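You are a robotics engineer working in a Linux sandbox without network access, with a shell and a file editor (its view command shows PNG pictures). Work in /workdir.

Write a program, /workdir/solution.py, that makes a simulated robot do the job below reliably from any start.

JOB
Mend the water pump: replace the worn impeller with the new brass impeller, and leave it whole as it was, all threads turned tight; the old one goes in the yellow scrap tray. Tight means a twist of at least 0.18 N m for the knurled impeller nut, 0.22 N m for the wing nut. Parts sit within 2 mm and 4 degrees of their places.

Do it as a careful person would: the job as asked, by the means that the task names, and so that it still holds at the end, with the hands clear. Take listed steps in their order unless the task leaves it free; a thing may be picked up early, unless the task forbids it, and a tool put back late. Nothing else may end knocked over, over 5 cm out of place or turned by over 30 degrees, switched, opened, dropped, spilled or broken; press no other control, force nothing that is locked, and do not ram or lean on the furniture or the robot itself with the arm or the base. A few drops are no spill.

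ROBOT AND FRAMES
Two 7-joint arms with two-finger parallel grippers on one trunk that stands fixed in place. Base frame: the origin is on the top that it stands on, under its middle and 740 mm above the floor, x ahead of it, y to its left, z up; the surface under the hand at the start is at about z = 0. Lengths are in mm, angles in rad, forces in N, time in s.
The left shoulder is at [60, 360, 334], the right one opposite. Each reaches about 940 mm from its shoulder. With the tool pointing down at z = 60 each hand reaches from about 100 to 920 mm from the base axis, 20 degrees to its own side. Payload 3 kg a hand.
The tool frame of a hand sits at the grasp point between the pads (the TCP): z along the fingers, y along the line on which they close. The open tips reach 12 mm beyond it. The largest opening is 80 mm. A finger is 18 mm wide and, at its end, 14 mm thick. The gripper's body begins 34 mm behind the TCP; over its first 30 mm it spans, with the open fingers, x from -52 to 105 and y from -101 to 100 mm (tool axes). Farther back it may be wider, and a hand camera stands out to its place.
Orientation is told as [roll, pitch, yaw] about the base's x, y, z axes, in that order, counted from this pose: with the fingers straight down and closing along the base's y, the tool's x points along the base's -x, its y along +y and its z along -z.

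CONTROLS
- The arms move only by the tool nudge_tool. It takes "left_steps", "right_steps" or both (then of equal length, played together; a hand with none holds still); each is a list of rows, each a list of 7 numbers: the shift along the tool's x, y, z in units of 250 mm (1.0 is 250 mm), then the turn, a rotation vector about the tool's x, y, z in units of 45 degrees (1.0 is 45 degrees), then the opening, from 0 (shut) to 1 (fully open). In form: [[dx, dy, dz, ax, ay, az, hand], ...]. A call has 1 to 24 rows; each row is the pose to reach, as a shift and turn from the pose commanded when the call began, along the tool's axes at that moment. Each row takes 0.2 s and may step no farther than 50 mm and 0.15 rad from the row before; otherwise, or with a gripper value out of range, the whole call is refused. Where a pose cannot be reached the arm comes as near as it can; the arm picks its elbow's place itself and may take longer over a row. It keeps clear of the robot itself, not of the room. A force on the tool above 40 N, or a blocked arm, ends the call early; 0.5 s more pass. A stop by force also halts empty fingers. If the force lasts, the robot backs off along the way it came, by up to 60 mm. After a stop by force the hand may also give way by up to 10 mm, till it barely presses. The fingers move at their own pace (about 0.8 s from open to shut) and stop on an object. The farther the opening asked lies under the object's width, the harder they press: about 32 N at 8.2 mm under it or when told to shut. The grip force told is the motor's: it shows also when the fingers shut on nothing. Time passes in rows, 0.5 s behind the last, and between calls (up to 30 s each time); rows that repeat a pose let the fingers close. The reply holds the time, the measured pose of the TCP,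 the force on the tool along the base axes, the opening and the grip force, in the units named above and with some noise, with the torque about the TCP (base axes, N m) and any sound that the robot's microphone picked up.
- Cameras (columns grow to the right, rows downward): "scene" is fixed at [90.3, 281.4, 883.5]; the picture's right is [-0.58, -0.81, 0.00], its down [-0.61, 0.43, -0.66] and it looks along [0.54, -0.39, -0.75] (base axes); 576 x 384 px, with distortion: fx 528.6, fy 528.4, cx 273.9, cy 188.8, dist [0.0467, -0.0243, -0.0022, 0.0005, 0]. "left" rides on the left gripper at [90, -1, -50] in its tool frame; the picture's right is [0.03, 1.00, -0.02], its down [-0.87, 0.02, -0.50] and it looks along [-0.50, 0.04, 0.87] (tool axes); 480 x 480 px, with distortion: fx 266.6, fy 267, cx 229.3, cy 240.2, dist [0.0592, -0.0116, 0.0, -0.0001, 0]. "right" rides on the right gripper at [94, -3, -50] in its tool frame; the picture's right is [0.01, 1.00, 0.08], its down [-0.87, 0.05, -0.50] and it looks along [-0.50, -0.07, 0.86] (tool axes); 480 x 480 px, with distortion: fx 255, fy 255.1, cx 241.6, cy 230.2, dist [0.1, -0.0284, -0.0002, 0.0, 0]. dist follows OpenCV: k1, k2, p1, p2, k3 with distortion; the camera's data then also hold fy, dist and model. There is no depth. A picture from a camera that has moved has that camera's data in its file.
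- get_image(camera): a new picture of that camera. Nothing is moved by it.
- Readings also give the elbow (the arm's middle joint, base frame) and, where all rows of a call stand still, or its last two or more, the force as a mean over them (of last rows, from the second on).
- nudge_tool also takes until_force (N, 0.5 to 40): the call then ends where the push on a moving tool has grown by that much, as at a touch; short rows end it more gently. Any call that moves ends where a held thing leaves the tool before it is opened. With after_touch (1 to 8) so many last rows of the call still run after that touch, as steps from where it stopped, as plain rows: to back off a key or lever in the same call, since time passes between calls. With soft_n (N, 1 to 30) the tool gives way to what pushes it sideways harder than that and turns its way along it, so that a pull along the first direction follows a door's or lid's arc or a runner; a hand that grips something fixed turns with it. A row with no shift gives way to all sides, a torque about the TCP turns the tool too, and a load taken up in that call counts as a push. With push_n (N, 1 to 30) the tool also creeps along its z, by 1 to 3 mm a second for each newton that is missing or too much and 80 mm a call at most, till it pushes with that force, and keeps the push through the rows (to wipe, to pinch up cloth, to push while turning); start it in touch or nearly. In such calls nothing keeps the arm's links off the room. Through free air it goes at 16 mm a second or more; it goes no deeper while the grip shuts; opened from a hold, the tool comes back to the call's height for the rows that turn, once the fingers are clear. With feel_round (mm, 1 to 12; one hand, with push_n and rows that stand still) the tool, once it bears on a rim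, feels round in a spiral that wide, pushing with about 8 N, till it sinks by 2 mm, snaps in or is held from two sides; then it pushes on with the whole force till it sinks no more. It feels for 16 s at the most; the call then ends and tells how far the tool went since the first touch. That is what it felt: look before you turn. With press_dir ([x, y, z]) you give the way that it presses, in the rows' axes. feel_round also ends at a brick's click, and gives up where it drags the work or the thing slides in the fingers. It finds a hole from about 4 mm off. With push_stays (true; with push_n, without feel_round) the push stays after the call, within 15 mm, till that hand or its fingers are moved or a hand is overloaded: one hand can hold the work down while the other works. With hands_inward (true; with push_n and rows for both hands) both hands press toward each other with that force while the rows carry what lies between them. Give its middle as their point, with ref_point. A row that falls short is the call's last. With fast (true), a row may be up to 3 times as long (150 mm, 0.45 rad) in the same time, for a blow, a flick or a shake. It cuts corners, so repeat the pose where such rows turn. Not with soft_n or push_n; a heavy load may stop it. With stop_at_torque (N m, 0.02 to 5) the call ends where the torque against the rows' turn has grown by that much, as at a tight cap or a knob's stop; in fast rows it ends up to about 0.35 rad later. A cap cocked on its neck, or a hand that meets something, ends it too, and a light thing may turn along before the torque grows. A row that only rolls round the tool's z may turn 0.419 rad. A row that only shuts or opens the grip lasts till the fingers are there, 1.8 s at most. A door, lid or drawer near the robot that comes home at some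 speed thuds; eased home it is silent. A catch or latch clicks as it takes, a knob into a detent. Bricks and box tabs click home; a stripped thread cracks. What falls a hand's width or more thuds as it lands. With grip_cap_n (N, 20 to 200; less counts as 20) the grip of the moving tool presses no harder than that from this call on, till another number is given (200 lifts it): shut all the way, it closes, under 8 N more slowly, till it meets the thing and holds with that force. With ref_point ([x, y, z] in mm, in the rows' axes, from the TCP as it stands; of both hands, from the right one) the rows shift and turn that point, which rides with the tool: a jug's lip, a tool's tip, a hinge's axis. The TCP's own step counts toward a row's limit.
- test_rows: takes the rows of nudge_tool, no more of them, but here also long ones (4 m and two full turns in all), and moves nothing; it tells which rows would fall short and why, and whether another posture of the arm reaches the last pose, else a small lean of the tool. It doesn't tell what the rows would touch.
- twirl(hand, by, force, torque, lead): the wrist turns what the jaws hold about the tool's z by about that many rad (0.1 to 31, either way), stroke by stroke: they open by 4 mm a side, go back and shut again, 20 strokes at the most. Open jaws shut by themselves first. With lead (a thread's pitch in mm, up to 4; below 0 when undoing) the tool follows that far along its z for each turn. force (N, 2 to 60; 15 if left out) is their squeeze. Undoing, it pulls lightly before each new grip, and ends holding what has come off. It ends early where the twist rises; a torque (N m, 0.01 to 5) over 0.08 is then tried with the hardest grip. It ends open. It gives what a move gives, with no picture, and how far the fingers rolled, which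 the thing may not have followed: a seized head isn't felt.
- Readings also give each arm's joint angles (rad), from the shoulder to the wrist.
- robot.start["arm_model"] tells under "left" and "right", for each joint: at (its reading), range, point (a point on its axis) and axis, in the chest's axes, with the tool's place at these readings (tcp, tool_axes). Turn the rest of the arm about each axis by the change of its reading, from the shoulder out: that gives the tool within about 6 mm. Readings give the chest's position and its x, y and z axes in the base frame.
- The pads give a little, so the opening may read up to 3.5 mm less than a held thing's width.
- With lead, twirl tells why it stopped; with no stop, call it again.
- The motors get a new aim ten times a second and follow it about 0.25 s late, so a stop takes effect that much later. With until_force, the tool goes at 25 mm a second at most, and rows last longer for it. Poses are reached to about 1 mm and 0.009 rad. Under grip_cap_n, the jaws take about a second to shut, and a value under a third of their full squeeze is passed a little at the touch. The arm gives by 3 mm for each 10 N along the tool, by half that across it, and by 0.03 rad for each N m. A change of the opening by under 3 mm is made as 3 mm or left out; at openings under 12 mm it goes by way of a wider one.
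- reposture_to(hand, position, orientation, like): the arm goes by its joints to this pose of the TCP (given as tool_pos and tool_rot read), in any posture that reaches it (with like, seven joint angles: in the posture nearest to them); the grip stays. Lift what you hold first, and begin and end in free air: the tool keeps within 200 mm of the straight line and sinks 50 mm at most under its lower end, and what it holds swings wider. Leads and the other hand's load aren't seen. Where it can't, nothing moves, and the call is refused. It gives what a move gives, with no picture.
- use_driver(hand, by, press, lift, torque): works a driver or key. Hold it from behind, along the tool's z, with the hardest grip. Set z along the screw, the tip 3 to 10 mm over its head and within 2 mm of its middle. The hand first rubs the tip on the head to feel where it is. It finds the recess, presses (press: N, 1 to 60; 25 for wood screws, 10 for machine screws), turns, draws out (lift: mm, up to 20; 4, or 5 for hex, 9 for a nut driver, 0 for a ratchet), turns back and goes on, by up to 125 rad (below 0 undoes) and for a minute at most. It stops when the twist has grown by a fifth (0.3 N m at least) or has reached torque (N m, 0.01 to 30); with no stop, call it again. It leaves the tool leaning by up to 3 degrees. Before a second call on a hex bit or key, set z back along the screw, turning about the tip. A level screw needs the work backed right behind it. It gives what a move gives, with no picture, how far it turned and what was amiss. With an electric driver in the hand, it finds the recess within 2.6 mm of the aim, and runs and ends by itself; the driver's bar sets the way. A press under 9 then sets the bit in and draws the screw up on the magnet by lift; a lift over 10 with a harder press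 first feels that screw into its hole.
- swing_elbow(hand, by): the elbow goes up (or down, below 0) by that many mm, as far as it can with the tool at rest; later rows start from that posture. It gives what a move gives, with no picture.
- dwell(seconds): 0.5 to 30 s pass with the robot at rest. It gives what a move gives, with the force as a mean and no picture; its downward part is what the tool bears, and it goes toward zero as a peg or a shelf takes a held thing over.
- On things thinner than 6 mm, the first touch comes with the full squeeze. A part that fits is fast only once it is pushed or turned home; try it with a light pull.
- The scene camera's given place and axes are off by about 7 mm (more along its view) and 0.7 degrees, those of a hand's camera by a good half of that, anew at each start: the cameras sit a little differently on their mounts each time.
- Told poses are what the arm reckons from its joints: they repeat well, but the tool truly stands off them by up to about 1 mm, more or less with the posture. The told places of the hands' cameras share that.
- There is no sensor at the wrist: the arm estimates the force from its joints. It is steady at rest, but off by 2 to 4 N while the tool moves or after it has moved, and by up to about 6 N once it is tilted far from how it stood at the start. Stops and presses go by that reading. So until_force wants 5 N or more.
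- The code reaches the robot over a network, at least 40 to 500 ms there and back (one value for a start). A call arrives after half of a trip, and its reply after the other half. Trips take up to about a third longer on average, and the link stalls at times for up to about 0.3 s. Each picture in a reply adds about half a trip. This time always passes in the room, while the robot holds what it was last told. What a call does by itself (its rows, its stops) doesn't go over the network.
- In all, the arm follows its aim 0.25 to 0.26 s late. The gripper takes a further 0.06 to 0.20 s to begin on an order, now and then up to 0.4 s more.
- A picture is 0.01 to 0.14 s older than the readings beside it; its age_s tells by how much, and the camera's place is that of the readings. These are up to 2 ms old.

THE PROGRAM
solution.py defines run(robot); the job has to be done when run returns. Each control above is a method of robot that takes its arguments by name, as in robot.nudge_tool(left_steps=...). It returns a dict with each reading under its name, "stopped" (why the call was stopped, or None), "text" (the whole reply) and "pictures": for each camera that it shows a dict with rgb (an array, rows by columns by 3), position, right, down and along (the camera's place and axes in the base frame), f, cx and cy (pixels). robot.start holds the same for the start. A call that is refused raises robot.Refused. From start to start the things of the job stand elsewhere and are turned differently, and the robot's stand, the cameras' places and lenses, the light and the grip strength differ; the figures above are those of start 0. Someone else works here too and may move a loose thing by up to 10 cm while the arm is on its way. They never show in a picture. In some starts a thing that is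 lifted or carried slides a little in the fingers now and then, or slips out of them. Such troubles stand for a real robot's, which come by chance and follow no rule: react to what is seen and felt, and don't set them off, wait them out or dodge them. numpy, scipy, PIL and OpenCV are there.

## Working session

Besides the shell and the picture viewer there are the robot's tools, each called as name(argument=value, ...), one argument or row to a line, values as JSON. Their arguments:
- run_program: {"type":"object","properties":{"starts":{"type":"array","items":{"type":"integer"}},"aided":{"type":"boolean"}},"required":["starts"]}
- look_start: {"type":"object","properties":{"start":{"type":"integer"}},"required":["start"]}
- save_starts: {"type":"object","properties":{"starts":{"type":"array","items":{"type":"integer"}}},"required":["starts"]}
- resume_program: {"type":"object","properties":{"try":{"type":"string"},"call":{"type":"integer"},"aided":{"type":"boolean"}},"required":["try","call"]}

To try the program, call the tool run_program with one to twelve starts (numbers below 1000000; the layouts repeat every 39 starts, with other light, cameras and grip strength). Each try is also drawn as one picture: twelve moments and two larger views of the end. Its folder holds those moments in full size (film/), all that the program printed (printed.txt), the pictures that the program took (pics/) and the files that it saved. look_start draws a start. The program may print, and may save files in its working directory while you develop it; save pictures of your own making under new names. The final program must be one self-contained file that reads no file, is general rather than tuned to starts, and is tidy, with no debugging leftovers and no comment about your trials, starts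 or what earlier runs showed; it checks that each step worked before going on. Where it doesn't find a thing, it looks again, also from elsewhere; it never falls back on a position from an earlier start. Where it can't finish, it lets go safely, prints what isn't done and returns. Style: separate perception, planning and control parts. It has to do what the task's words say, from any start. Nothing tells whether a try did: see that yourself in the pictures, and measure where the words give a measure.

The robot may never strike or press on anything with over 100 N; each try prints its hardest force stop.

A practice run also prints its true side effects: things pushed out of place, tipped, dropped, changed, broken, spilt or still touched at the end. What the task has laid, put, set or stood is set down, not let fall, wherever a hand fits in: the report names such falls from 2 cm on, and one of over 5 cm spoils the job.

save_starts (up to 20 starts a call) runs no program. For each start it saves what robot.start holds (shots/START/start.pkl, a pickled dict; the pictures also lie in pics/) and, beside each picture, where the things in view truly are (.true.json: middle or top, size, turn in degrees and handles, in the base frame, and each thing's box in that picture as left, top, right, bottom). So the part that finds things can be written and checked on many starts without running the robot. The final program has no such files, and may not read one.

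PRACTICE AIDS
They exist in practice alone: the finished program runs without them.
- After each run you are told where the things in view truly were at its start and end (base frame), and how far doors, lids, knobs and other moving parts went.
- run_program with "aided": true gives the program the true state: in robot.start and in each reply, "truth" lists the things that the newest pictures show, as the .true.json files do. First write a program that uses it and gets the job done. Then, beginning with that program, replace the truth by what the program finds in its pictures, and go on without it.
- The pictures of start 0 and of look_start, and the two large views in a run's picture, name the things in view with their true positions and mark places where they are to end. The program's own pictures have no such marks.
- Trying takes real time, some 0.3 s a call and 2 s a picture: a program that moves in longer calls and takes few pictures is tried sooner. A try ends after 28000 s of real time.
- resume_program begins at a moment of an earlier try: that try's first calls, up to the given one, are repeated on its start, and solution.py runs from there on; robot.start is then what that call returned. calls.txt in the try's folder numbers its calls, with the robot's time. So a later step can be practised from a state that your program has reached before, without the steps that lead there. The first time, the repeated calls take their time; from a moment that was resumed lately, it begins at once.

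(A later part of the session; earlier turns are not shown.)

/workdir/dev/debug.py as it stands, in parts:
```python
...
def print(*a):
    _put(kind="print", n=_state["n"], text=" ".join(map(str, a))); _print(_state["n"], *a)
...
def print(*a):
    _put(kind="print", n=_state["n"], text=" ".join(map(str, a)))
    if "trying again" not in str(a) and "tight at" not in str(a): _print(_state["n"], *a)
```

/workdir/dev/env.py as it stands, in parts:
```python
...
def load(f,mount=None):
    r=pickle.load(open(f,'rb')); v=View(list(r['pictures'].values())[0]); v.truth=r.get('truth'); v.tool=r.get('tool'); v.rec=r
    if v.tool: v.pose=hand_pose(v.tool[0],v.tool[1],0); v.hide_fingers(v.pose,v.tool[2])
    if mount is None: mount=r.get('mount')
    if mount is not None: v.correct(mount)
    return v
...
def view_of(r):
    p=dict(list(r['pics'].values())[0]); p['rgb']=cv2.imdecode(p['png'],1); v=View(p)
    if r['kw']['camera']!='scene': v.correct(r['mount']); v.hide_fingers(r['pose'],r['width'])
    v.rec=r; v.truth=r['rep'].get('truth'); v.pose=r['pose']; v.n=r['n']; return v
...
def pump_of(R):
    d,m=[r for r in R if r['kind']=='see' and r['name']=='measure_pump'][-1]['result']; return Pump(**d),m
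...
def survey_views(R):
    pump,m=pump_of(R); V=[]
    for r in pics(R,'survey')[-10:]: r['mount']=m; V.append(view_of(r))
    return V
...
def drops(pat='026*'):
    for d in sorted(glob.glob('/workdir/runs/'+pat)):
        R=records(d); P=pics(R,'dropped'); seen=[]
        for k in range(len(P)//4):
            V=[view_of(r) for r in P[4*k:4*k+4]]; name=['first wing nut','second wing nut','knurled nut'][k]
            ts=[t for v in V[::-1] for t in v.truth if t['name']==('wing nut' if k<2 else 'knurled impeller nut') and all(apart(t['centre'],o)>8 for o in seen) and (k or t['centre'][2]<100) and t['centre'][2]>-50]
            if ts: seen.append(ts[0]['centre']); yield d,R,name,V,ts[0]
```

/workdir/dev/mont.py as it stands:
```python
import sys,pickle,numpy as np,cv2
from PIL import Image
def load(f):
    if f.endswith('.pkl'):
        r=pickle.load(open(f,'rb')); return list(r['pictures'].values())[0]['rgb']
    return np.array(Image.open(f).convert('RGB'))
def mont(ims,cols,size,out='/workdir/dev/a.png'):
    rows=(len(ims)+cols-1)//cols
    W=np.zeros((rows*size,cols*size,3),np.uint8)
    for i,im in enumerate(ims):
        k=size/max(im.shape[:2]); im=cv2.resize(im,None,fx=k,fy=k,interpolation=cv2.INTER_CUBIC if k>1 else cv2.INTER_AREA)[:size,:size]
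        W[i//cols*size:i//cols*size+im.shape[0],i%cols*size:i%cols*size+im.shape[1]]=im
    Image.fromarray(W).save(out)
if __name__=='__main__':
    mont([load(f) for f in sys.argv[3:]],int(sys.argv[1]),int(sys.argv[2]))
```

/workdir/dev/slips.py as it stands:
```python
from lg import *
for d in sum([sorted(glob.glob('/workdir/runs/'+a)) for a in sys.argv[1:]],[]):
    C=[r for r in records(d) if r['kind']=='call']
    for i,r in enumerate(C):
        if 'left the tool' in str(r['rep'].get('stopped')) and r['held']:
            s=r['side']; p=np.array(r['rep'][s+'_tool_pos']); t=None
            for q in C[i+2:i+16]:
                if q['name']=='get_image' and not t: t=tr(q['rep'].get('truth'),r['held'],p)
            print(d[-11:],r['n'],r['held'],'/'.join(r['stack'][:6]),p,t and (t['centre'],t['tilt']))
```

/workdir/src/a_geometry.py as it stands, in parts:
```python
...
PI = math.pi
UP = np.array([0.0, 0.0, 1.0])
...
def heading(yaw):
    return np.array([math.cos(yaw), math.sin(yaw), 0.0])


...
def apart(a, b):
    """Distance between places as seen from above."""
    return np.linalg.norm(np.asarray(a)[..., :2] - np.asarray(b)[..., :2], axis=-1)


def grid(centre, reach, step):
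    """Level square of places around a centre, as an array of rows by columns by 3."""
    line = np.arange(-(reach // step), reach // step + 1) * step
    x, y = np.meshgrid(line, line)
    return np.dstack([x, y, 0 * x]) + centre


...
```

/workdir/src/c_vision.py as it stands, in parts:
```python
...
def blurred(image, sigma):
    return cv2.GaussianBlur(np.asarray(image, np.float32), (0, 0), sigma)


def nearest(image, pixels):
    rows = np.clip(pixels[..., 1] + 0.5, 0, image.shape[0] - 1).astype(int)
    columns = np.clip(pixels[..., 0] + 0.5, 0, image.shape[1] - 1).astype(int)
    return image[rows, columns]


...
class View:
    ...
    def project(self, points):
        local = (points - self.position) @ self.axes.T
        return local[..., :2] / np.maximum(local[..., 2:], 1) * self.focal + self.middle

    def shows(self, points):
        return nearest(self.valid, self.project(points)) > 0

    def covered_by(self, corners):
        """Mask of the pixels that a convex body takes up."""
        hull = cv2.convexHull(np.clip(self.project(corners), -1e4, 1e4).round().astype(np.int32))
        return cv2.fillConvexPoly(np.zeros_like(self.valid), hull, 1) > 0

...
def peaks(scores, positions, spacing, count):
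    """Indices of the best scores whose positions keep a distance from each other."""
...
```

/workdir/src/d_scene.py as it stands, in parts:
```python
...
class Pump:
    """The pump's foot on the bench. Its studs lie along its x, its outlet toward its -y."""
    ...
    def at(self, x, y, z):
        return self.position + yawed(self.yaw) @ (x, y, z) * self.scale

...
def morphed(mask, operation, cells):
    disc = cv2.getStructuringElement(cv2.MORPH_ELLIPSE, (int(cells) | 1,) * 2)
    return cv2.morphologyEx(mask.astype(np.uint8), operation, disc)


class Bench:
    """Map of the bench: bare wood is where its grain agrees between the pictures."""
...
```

View /workdir/dev/a.png

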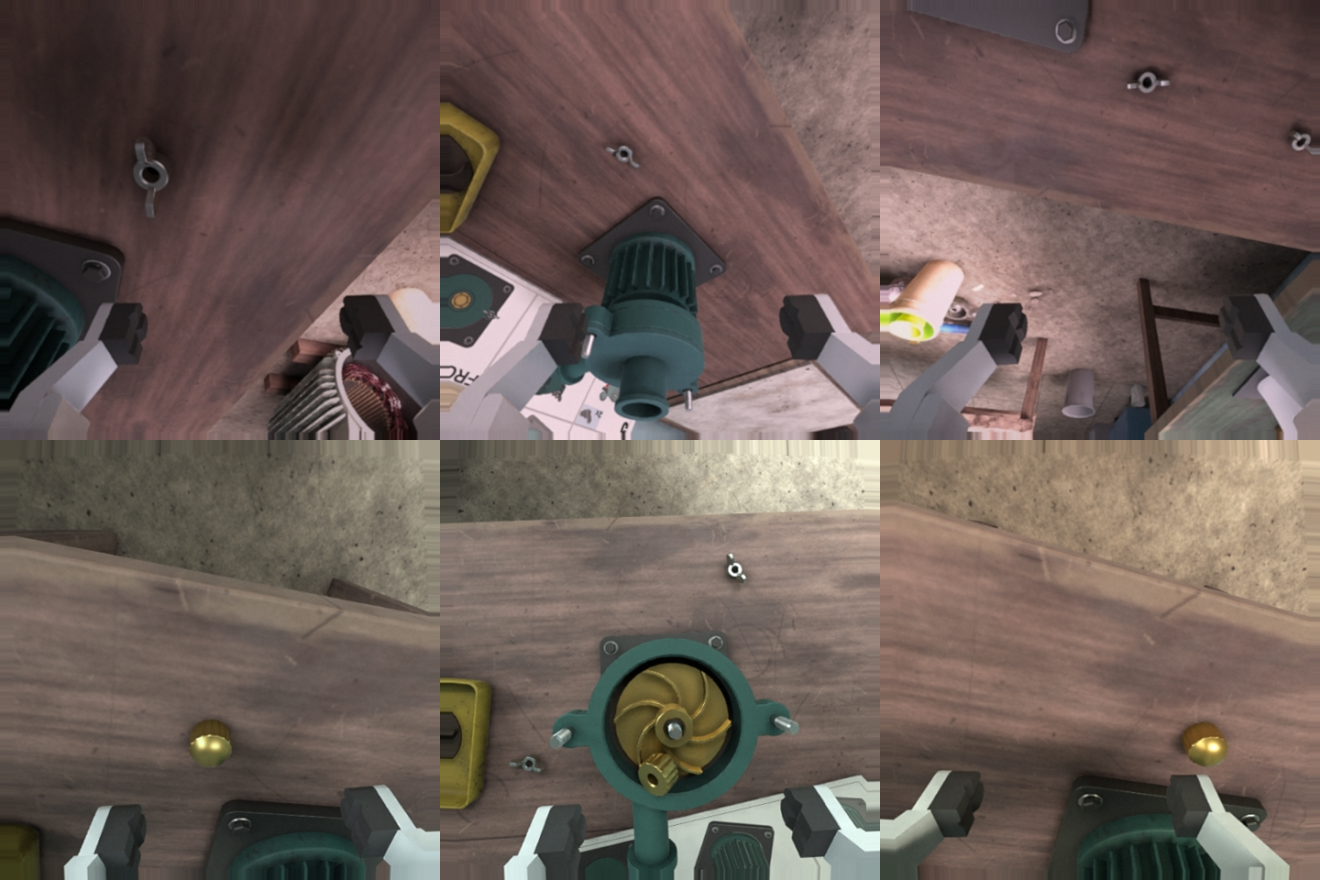

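```bash
cd /workdir/dev; cat > t_blob.py <<'EOF'
from env import *
import os
if not os.path.exists('/tmp/drops.pkl'):
    out=[]
    for d,R,name,V,t in drops():
        pump,m=pump_of(R); b=Bench(survey_views(R),pump)
        out.append((d,name,[v.rec for v in V],t,vars(pump),b.top))
    pickle.dump(out,open('/tmp/drops.pkl','wb'))
D=pickle.load(open('/tmp/drops.pkl','rb'))
for d,name,recs,t,pd,top in D:
    c=np.array(t['centre'])
    if c[2]>60: continue
    pump=Pump(**pd); V=[view_of(r) for r in recs]
    body=np.array([pump.at(*(r*heading(k*PI/6)+z*UP)) for k in range(12) for r,z in ((48,10),(60,112),(60,148),(24,182))])
    for v in V: v.valid[v.covered_by(body)]=0
    g=grid(np.r_[np.mean([v.position for v in V],0)[:2],pump.position[2]+10],230,3).reshape(-1,3)
    on=nearest(morphed(top,cv2.MORPH_DILATE,17),(g-(pump.position-600))[:,:2]/2.5)>0
    g=g[on]; shown=np.array([v.shows(g) for v in V]); ok=shown.sum(0)>=2; g=g[ok]; shown=shown[:,ok]
    res=[]
    for k in range(4):
        maps=[]
        for v in V:
            if k==0: m=blurred(np.linalg.norm(v.grain,axis=2),6)
            if k==1: m=blurred(np.linalg.norm(v.grain,axis=2),7)-np.linalg.norm(blurred(v.grain,7),axis=2)
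            if k==2:
                m=blurred(np.linalg.norm(v.grain,axis=2),7)-np.linalg.norm(blurred(v.grain,7),axis=2); m=m-blurred(m,14)
            if k==3:
                m=blurred(np.linalg.norm(v.grain,axis=2),9)-np.linalg.norm(blurred(v.grain,9),axis=2)
            maps.append(nearest(m,v.project(g)))
        s=np.where(shown,maps,np.inf).min(0)
        P=peaks(s,g,20,60); e=apart(g[P],c); r=np.argmax(e<14) if (e<14).any() else -1
        res.append('r%2d e%2.0f %.2f'%(r,e[r],s[P[r]]))
    print(d[-2:],name[:5],'z%3.0f t%3.0f'%(c[2],t['tilt']),'off%4.0f'%apart(c,np.mean([v.position for v in V],0)),'pump%4.0f'%apart(c,pump.position),'views',sum(v.shows(c) for v in V),' | '.join(res),flush=True)
EOF
time python3 t_blob.py
```

```text
t0 first z  9 t180 off  51 pump 211 views 4 r 1 e 1 0.71 | r 1 e 1 0.51 | r 0 e 4 0.24 | r 1 e10 0.46
t1 first z  9 t 90 off 142 pump  82 views 3 r-1 e236 0.47 | r 0 e 9 0.67 | r 0 e 9 0.25 | r 0 e10 0.63
t1 secon z  1 t  0 off  99 pump 167 views 3 r 0 e 1 0.76 | r 0 e 1 0.56 | r 0 e 1 0.26 | r 0 e 3 0.47
10 first z  1 t 90 off  57 pump 179 views 4 r 0 e 4 0.75 | r 0 e 7 0.57 | r 0 e 7 0.24 | r 0 e 7 0.52
10 secon z  0 t123 off 157 pump 202 views 4 r 1 e 6 0.65 | r 0 e 4 0.51 | r 2 e 2 0.22 | r 1 e 4 0.43
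14 first z  6 t123 off  16 pump 267 views 4 r 1 e 6 0.69 | r 0 e 6 0.56 | r 0 e 6 0.29 | r 1 e 6 0.48
16 first z  7 t 90 off  99 pump 101 views 4 r 7 e11 0.59 | r 2 e 7 0.41 | r 1 e 4 0.20 | r 3 e 7 0.34
16 secon z  7 t 90 off  39 pump 109 views 3 r 5 e 6 0.61 | r 1 e 5 0.55 | r 2 e 5 0.26 | r 1 e 5 0.52
16 knurl z 11 t 89 off 178 pump 192 views 3 r 2 e 6 0.78 | r 6 e 7 0.44 | r10 e10 0.15 | r12 e 4 0.37
19 secon z  3 t  0 off  50 pump 116 views 3 r 0 e 2 0.69 | r 5 e 1 0.44 | r 4 e 1 0.23 | r 7 e 3 0.36
19 knurl z  3 t  0 off 113 pump 127 views 3 r10 e11 0.57 | r 1 e10 0.50 | r 6 e10 0.19 | r 1 e10 0.50
t5 first z  4 t123 off 190 pump 260 views 4 r 5 e 4 0.63 | r 5 e 1 0.41 | r 1 e 1 0.22 | r 7 e 4 0.33
t5 secon z  7 t  0 off 206 pump 139 views 2 r 0 e 2 0.77 | r 0 e 8 0.66 | r 0 e 8 0.34 | r 0 e 8 0.57
t7 first z  1 t 90 off 120 pump 120 views 4 r 1 e 5 0.74 | r 0 e 3 0.62 | r 0 e 3 0.28 | r 1 e 2 0.56
t7 secon z  1 t 90 off 153 pump 198 views 3 r 0 e 9 0.73 | r 0 e 9 0.62 | r 0 e 9 0.32 | r 0 e 9 0.56
t9 first z -2 t 90 off  90 pump 228 views 4 r 4 e 1 0.69 | r 0 e10 0.60 | r 1 e12 0.27 | r 0 e11 0.55
t9 secon z -2 t 90 off 126 pump 169 views 3 r 2 e 5 0.61 | r 1 e 4 0.47 | r 4 e 4 0.20 | r 2 e 4 0.43
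real	0m22.322s
user	0m23.155s
sys	0m1.026s
```

```bash
cd /workdir/dev; ls ../runs | grep -c .; python3 slips.py '01[5-9]*' '02*' 2>&1 | cut -c1-220
```

```text
77
Traceback (most recent call last):
  File "/workdir/dev/slips.py", line 3, in <module>
    C=[r for r in records(d) if r['kind']=='call']
                  ~~~~~~~^^^
  File "/workdir/dev/lg.py", line 8, in records
    with open(d+'/log.pkl','rb') as f:
         ~~~~^^^^^^^^^^^^^^^^^^^
FileNotFoundError: [Errno 2] No such file or directory: '/workdir/runs/015_start0/log.pkl'
```

```bash
cd /workdir/dev; ls ../runs/*/log.pkl | sed 's/.*runs.//; s/.log.pkl//' | tr '\n' ' '; python3 slips.py '01[89]*' '02*' 2>&1 | cut -c1-220
```

```text
016_start0 016_start1 016_start8 017_start1 018_start0 018_start1 018_start5 018_start8 019_start0 019_start12 019_start17 019_start2 019_start8 019_start9 020_start12 020_start17 020_start2 020_start8 021_start12 022_start8 023_start8 024_start8 025_start11 025_start12 025_start13 025_start2 025_start23 025_start29 025_start3 025_start32 025_start34 025_start36 025_start4 025_start6 026_start0 026_start1 026_start10 026_start14 026_start15 026_start16 026_start18 026_start19 026_start27 026_start5 026_start7 026_start9 027_start1 027_start12 027_start17 027_start21 027_start25 027_start29 027_start30 027_start33 027_start38 027_start5 027_start7 027_start9 /018_start8 81 first wing nut set_down/carry/travel [587.6 106.2  49.7] ([598.0, 104.0, 7.0], 0)
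/018_start8 99 first wing nut set_down/carry/travel [588.3 105.9  35.5] ([585.0, 85.0, 7.0], 0)
/018_start8 128 first wing nut set_down/carry/travel/swing_to [585.7  91.9 233.4] ([586.0, 88.0, 7.0], 0)
/018_start8 151 first wing nut recover [588.8 107.4 234.4] ([590.0, 106.0, 7.0], 0)
020_start12 281 knurled nut park/set_down/carry/reach_to/travel/swing_to [373.8 -95.4 220.8] ([411.0, -83.0, 3.0], 180)
020_start17 359 knurled nut fit/put_on/carry/reach_to/travel [642.6 484.4 225.1] ([645.0, 483.0, 7.0], 0)
025_start12 335 knurled nut park/take/command [ 615.8 -292.3  189.4] ([615.0, -292.0, 163.0], 0)
026_start27 177 cover park/set_down/carry/reach_to/travel/swing_to [774.3 533.5 233.6] ([774.0, 541.0, 14.0], 0)
/026_start9 206 cover park/set_down/carry/reach_to/travel/swing_to [619.3   7.9 245.4] ([360.0, 916.0, -725.0], 0)
027_start17 339 knurled nut pursue/park/set_down/carry/reach_to/travel [642.3 485.1 222. ] ([648.0, 479.0, 7.0], 0)
027_start30 395 knurled nut pursue/fit/put_on/carry/reach_to/travel [608.7 379.6 112. ] ([610.0, 358.0, 9.0], 0)
```

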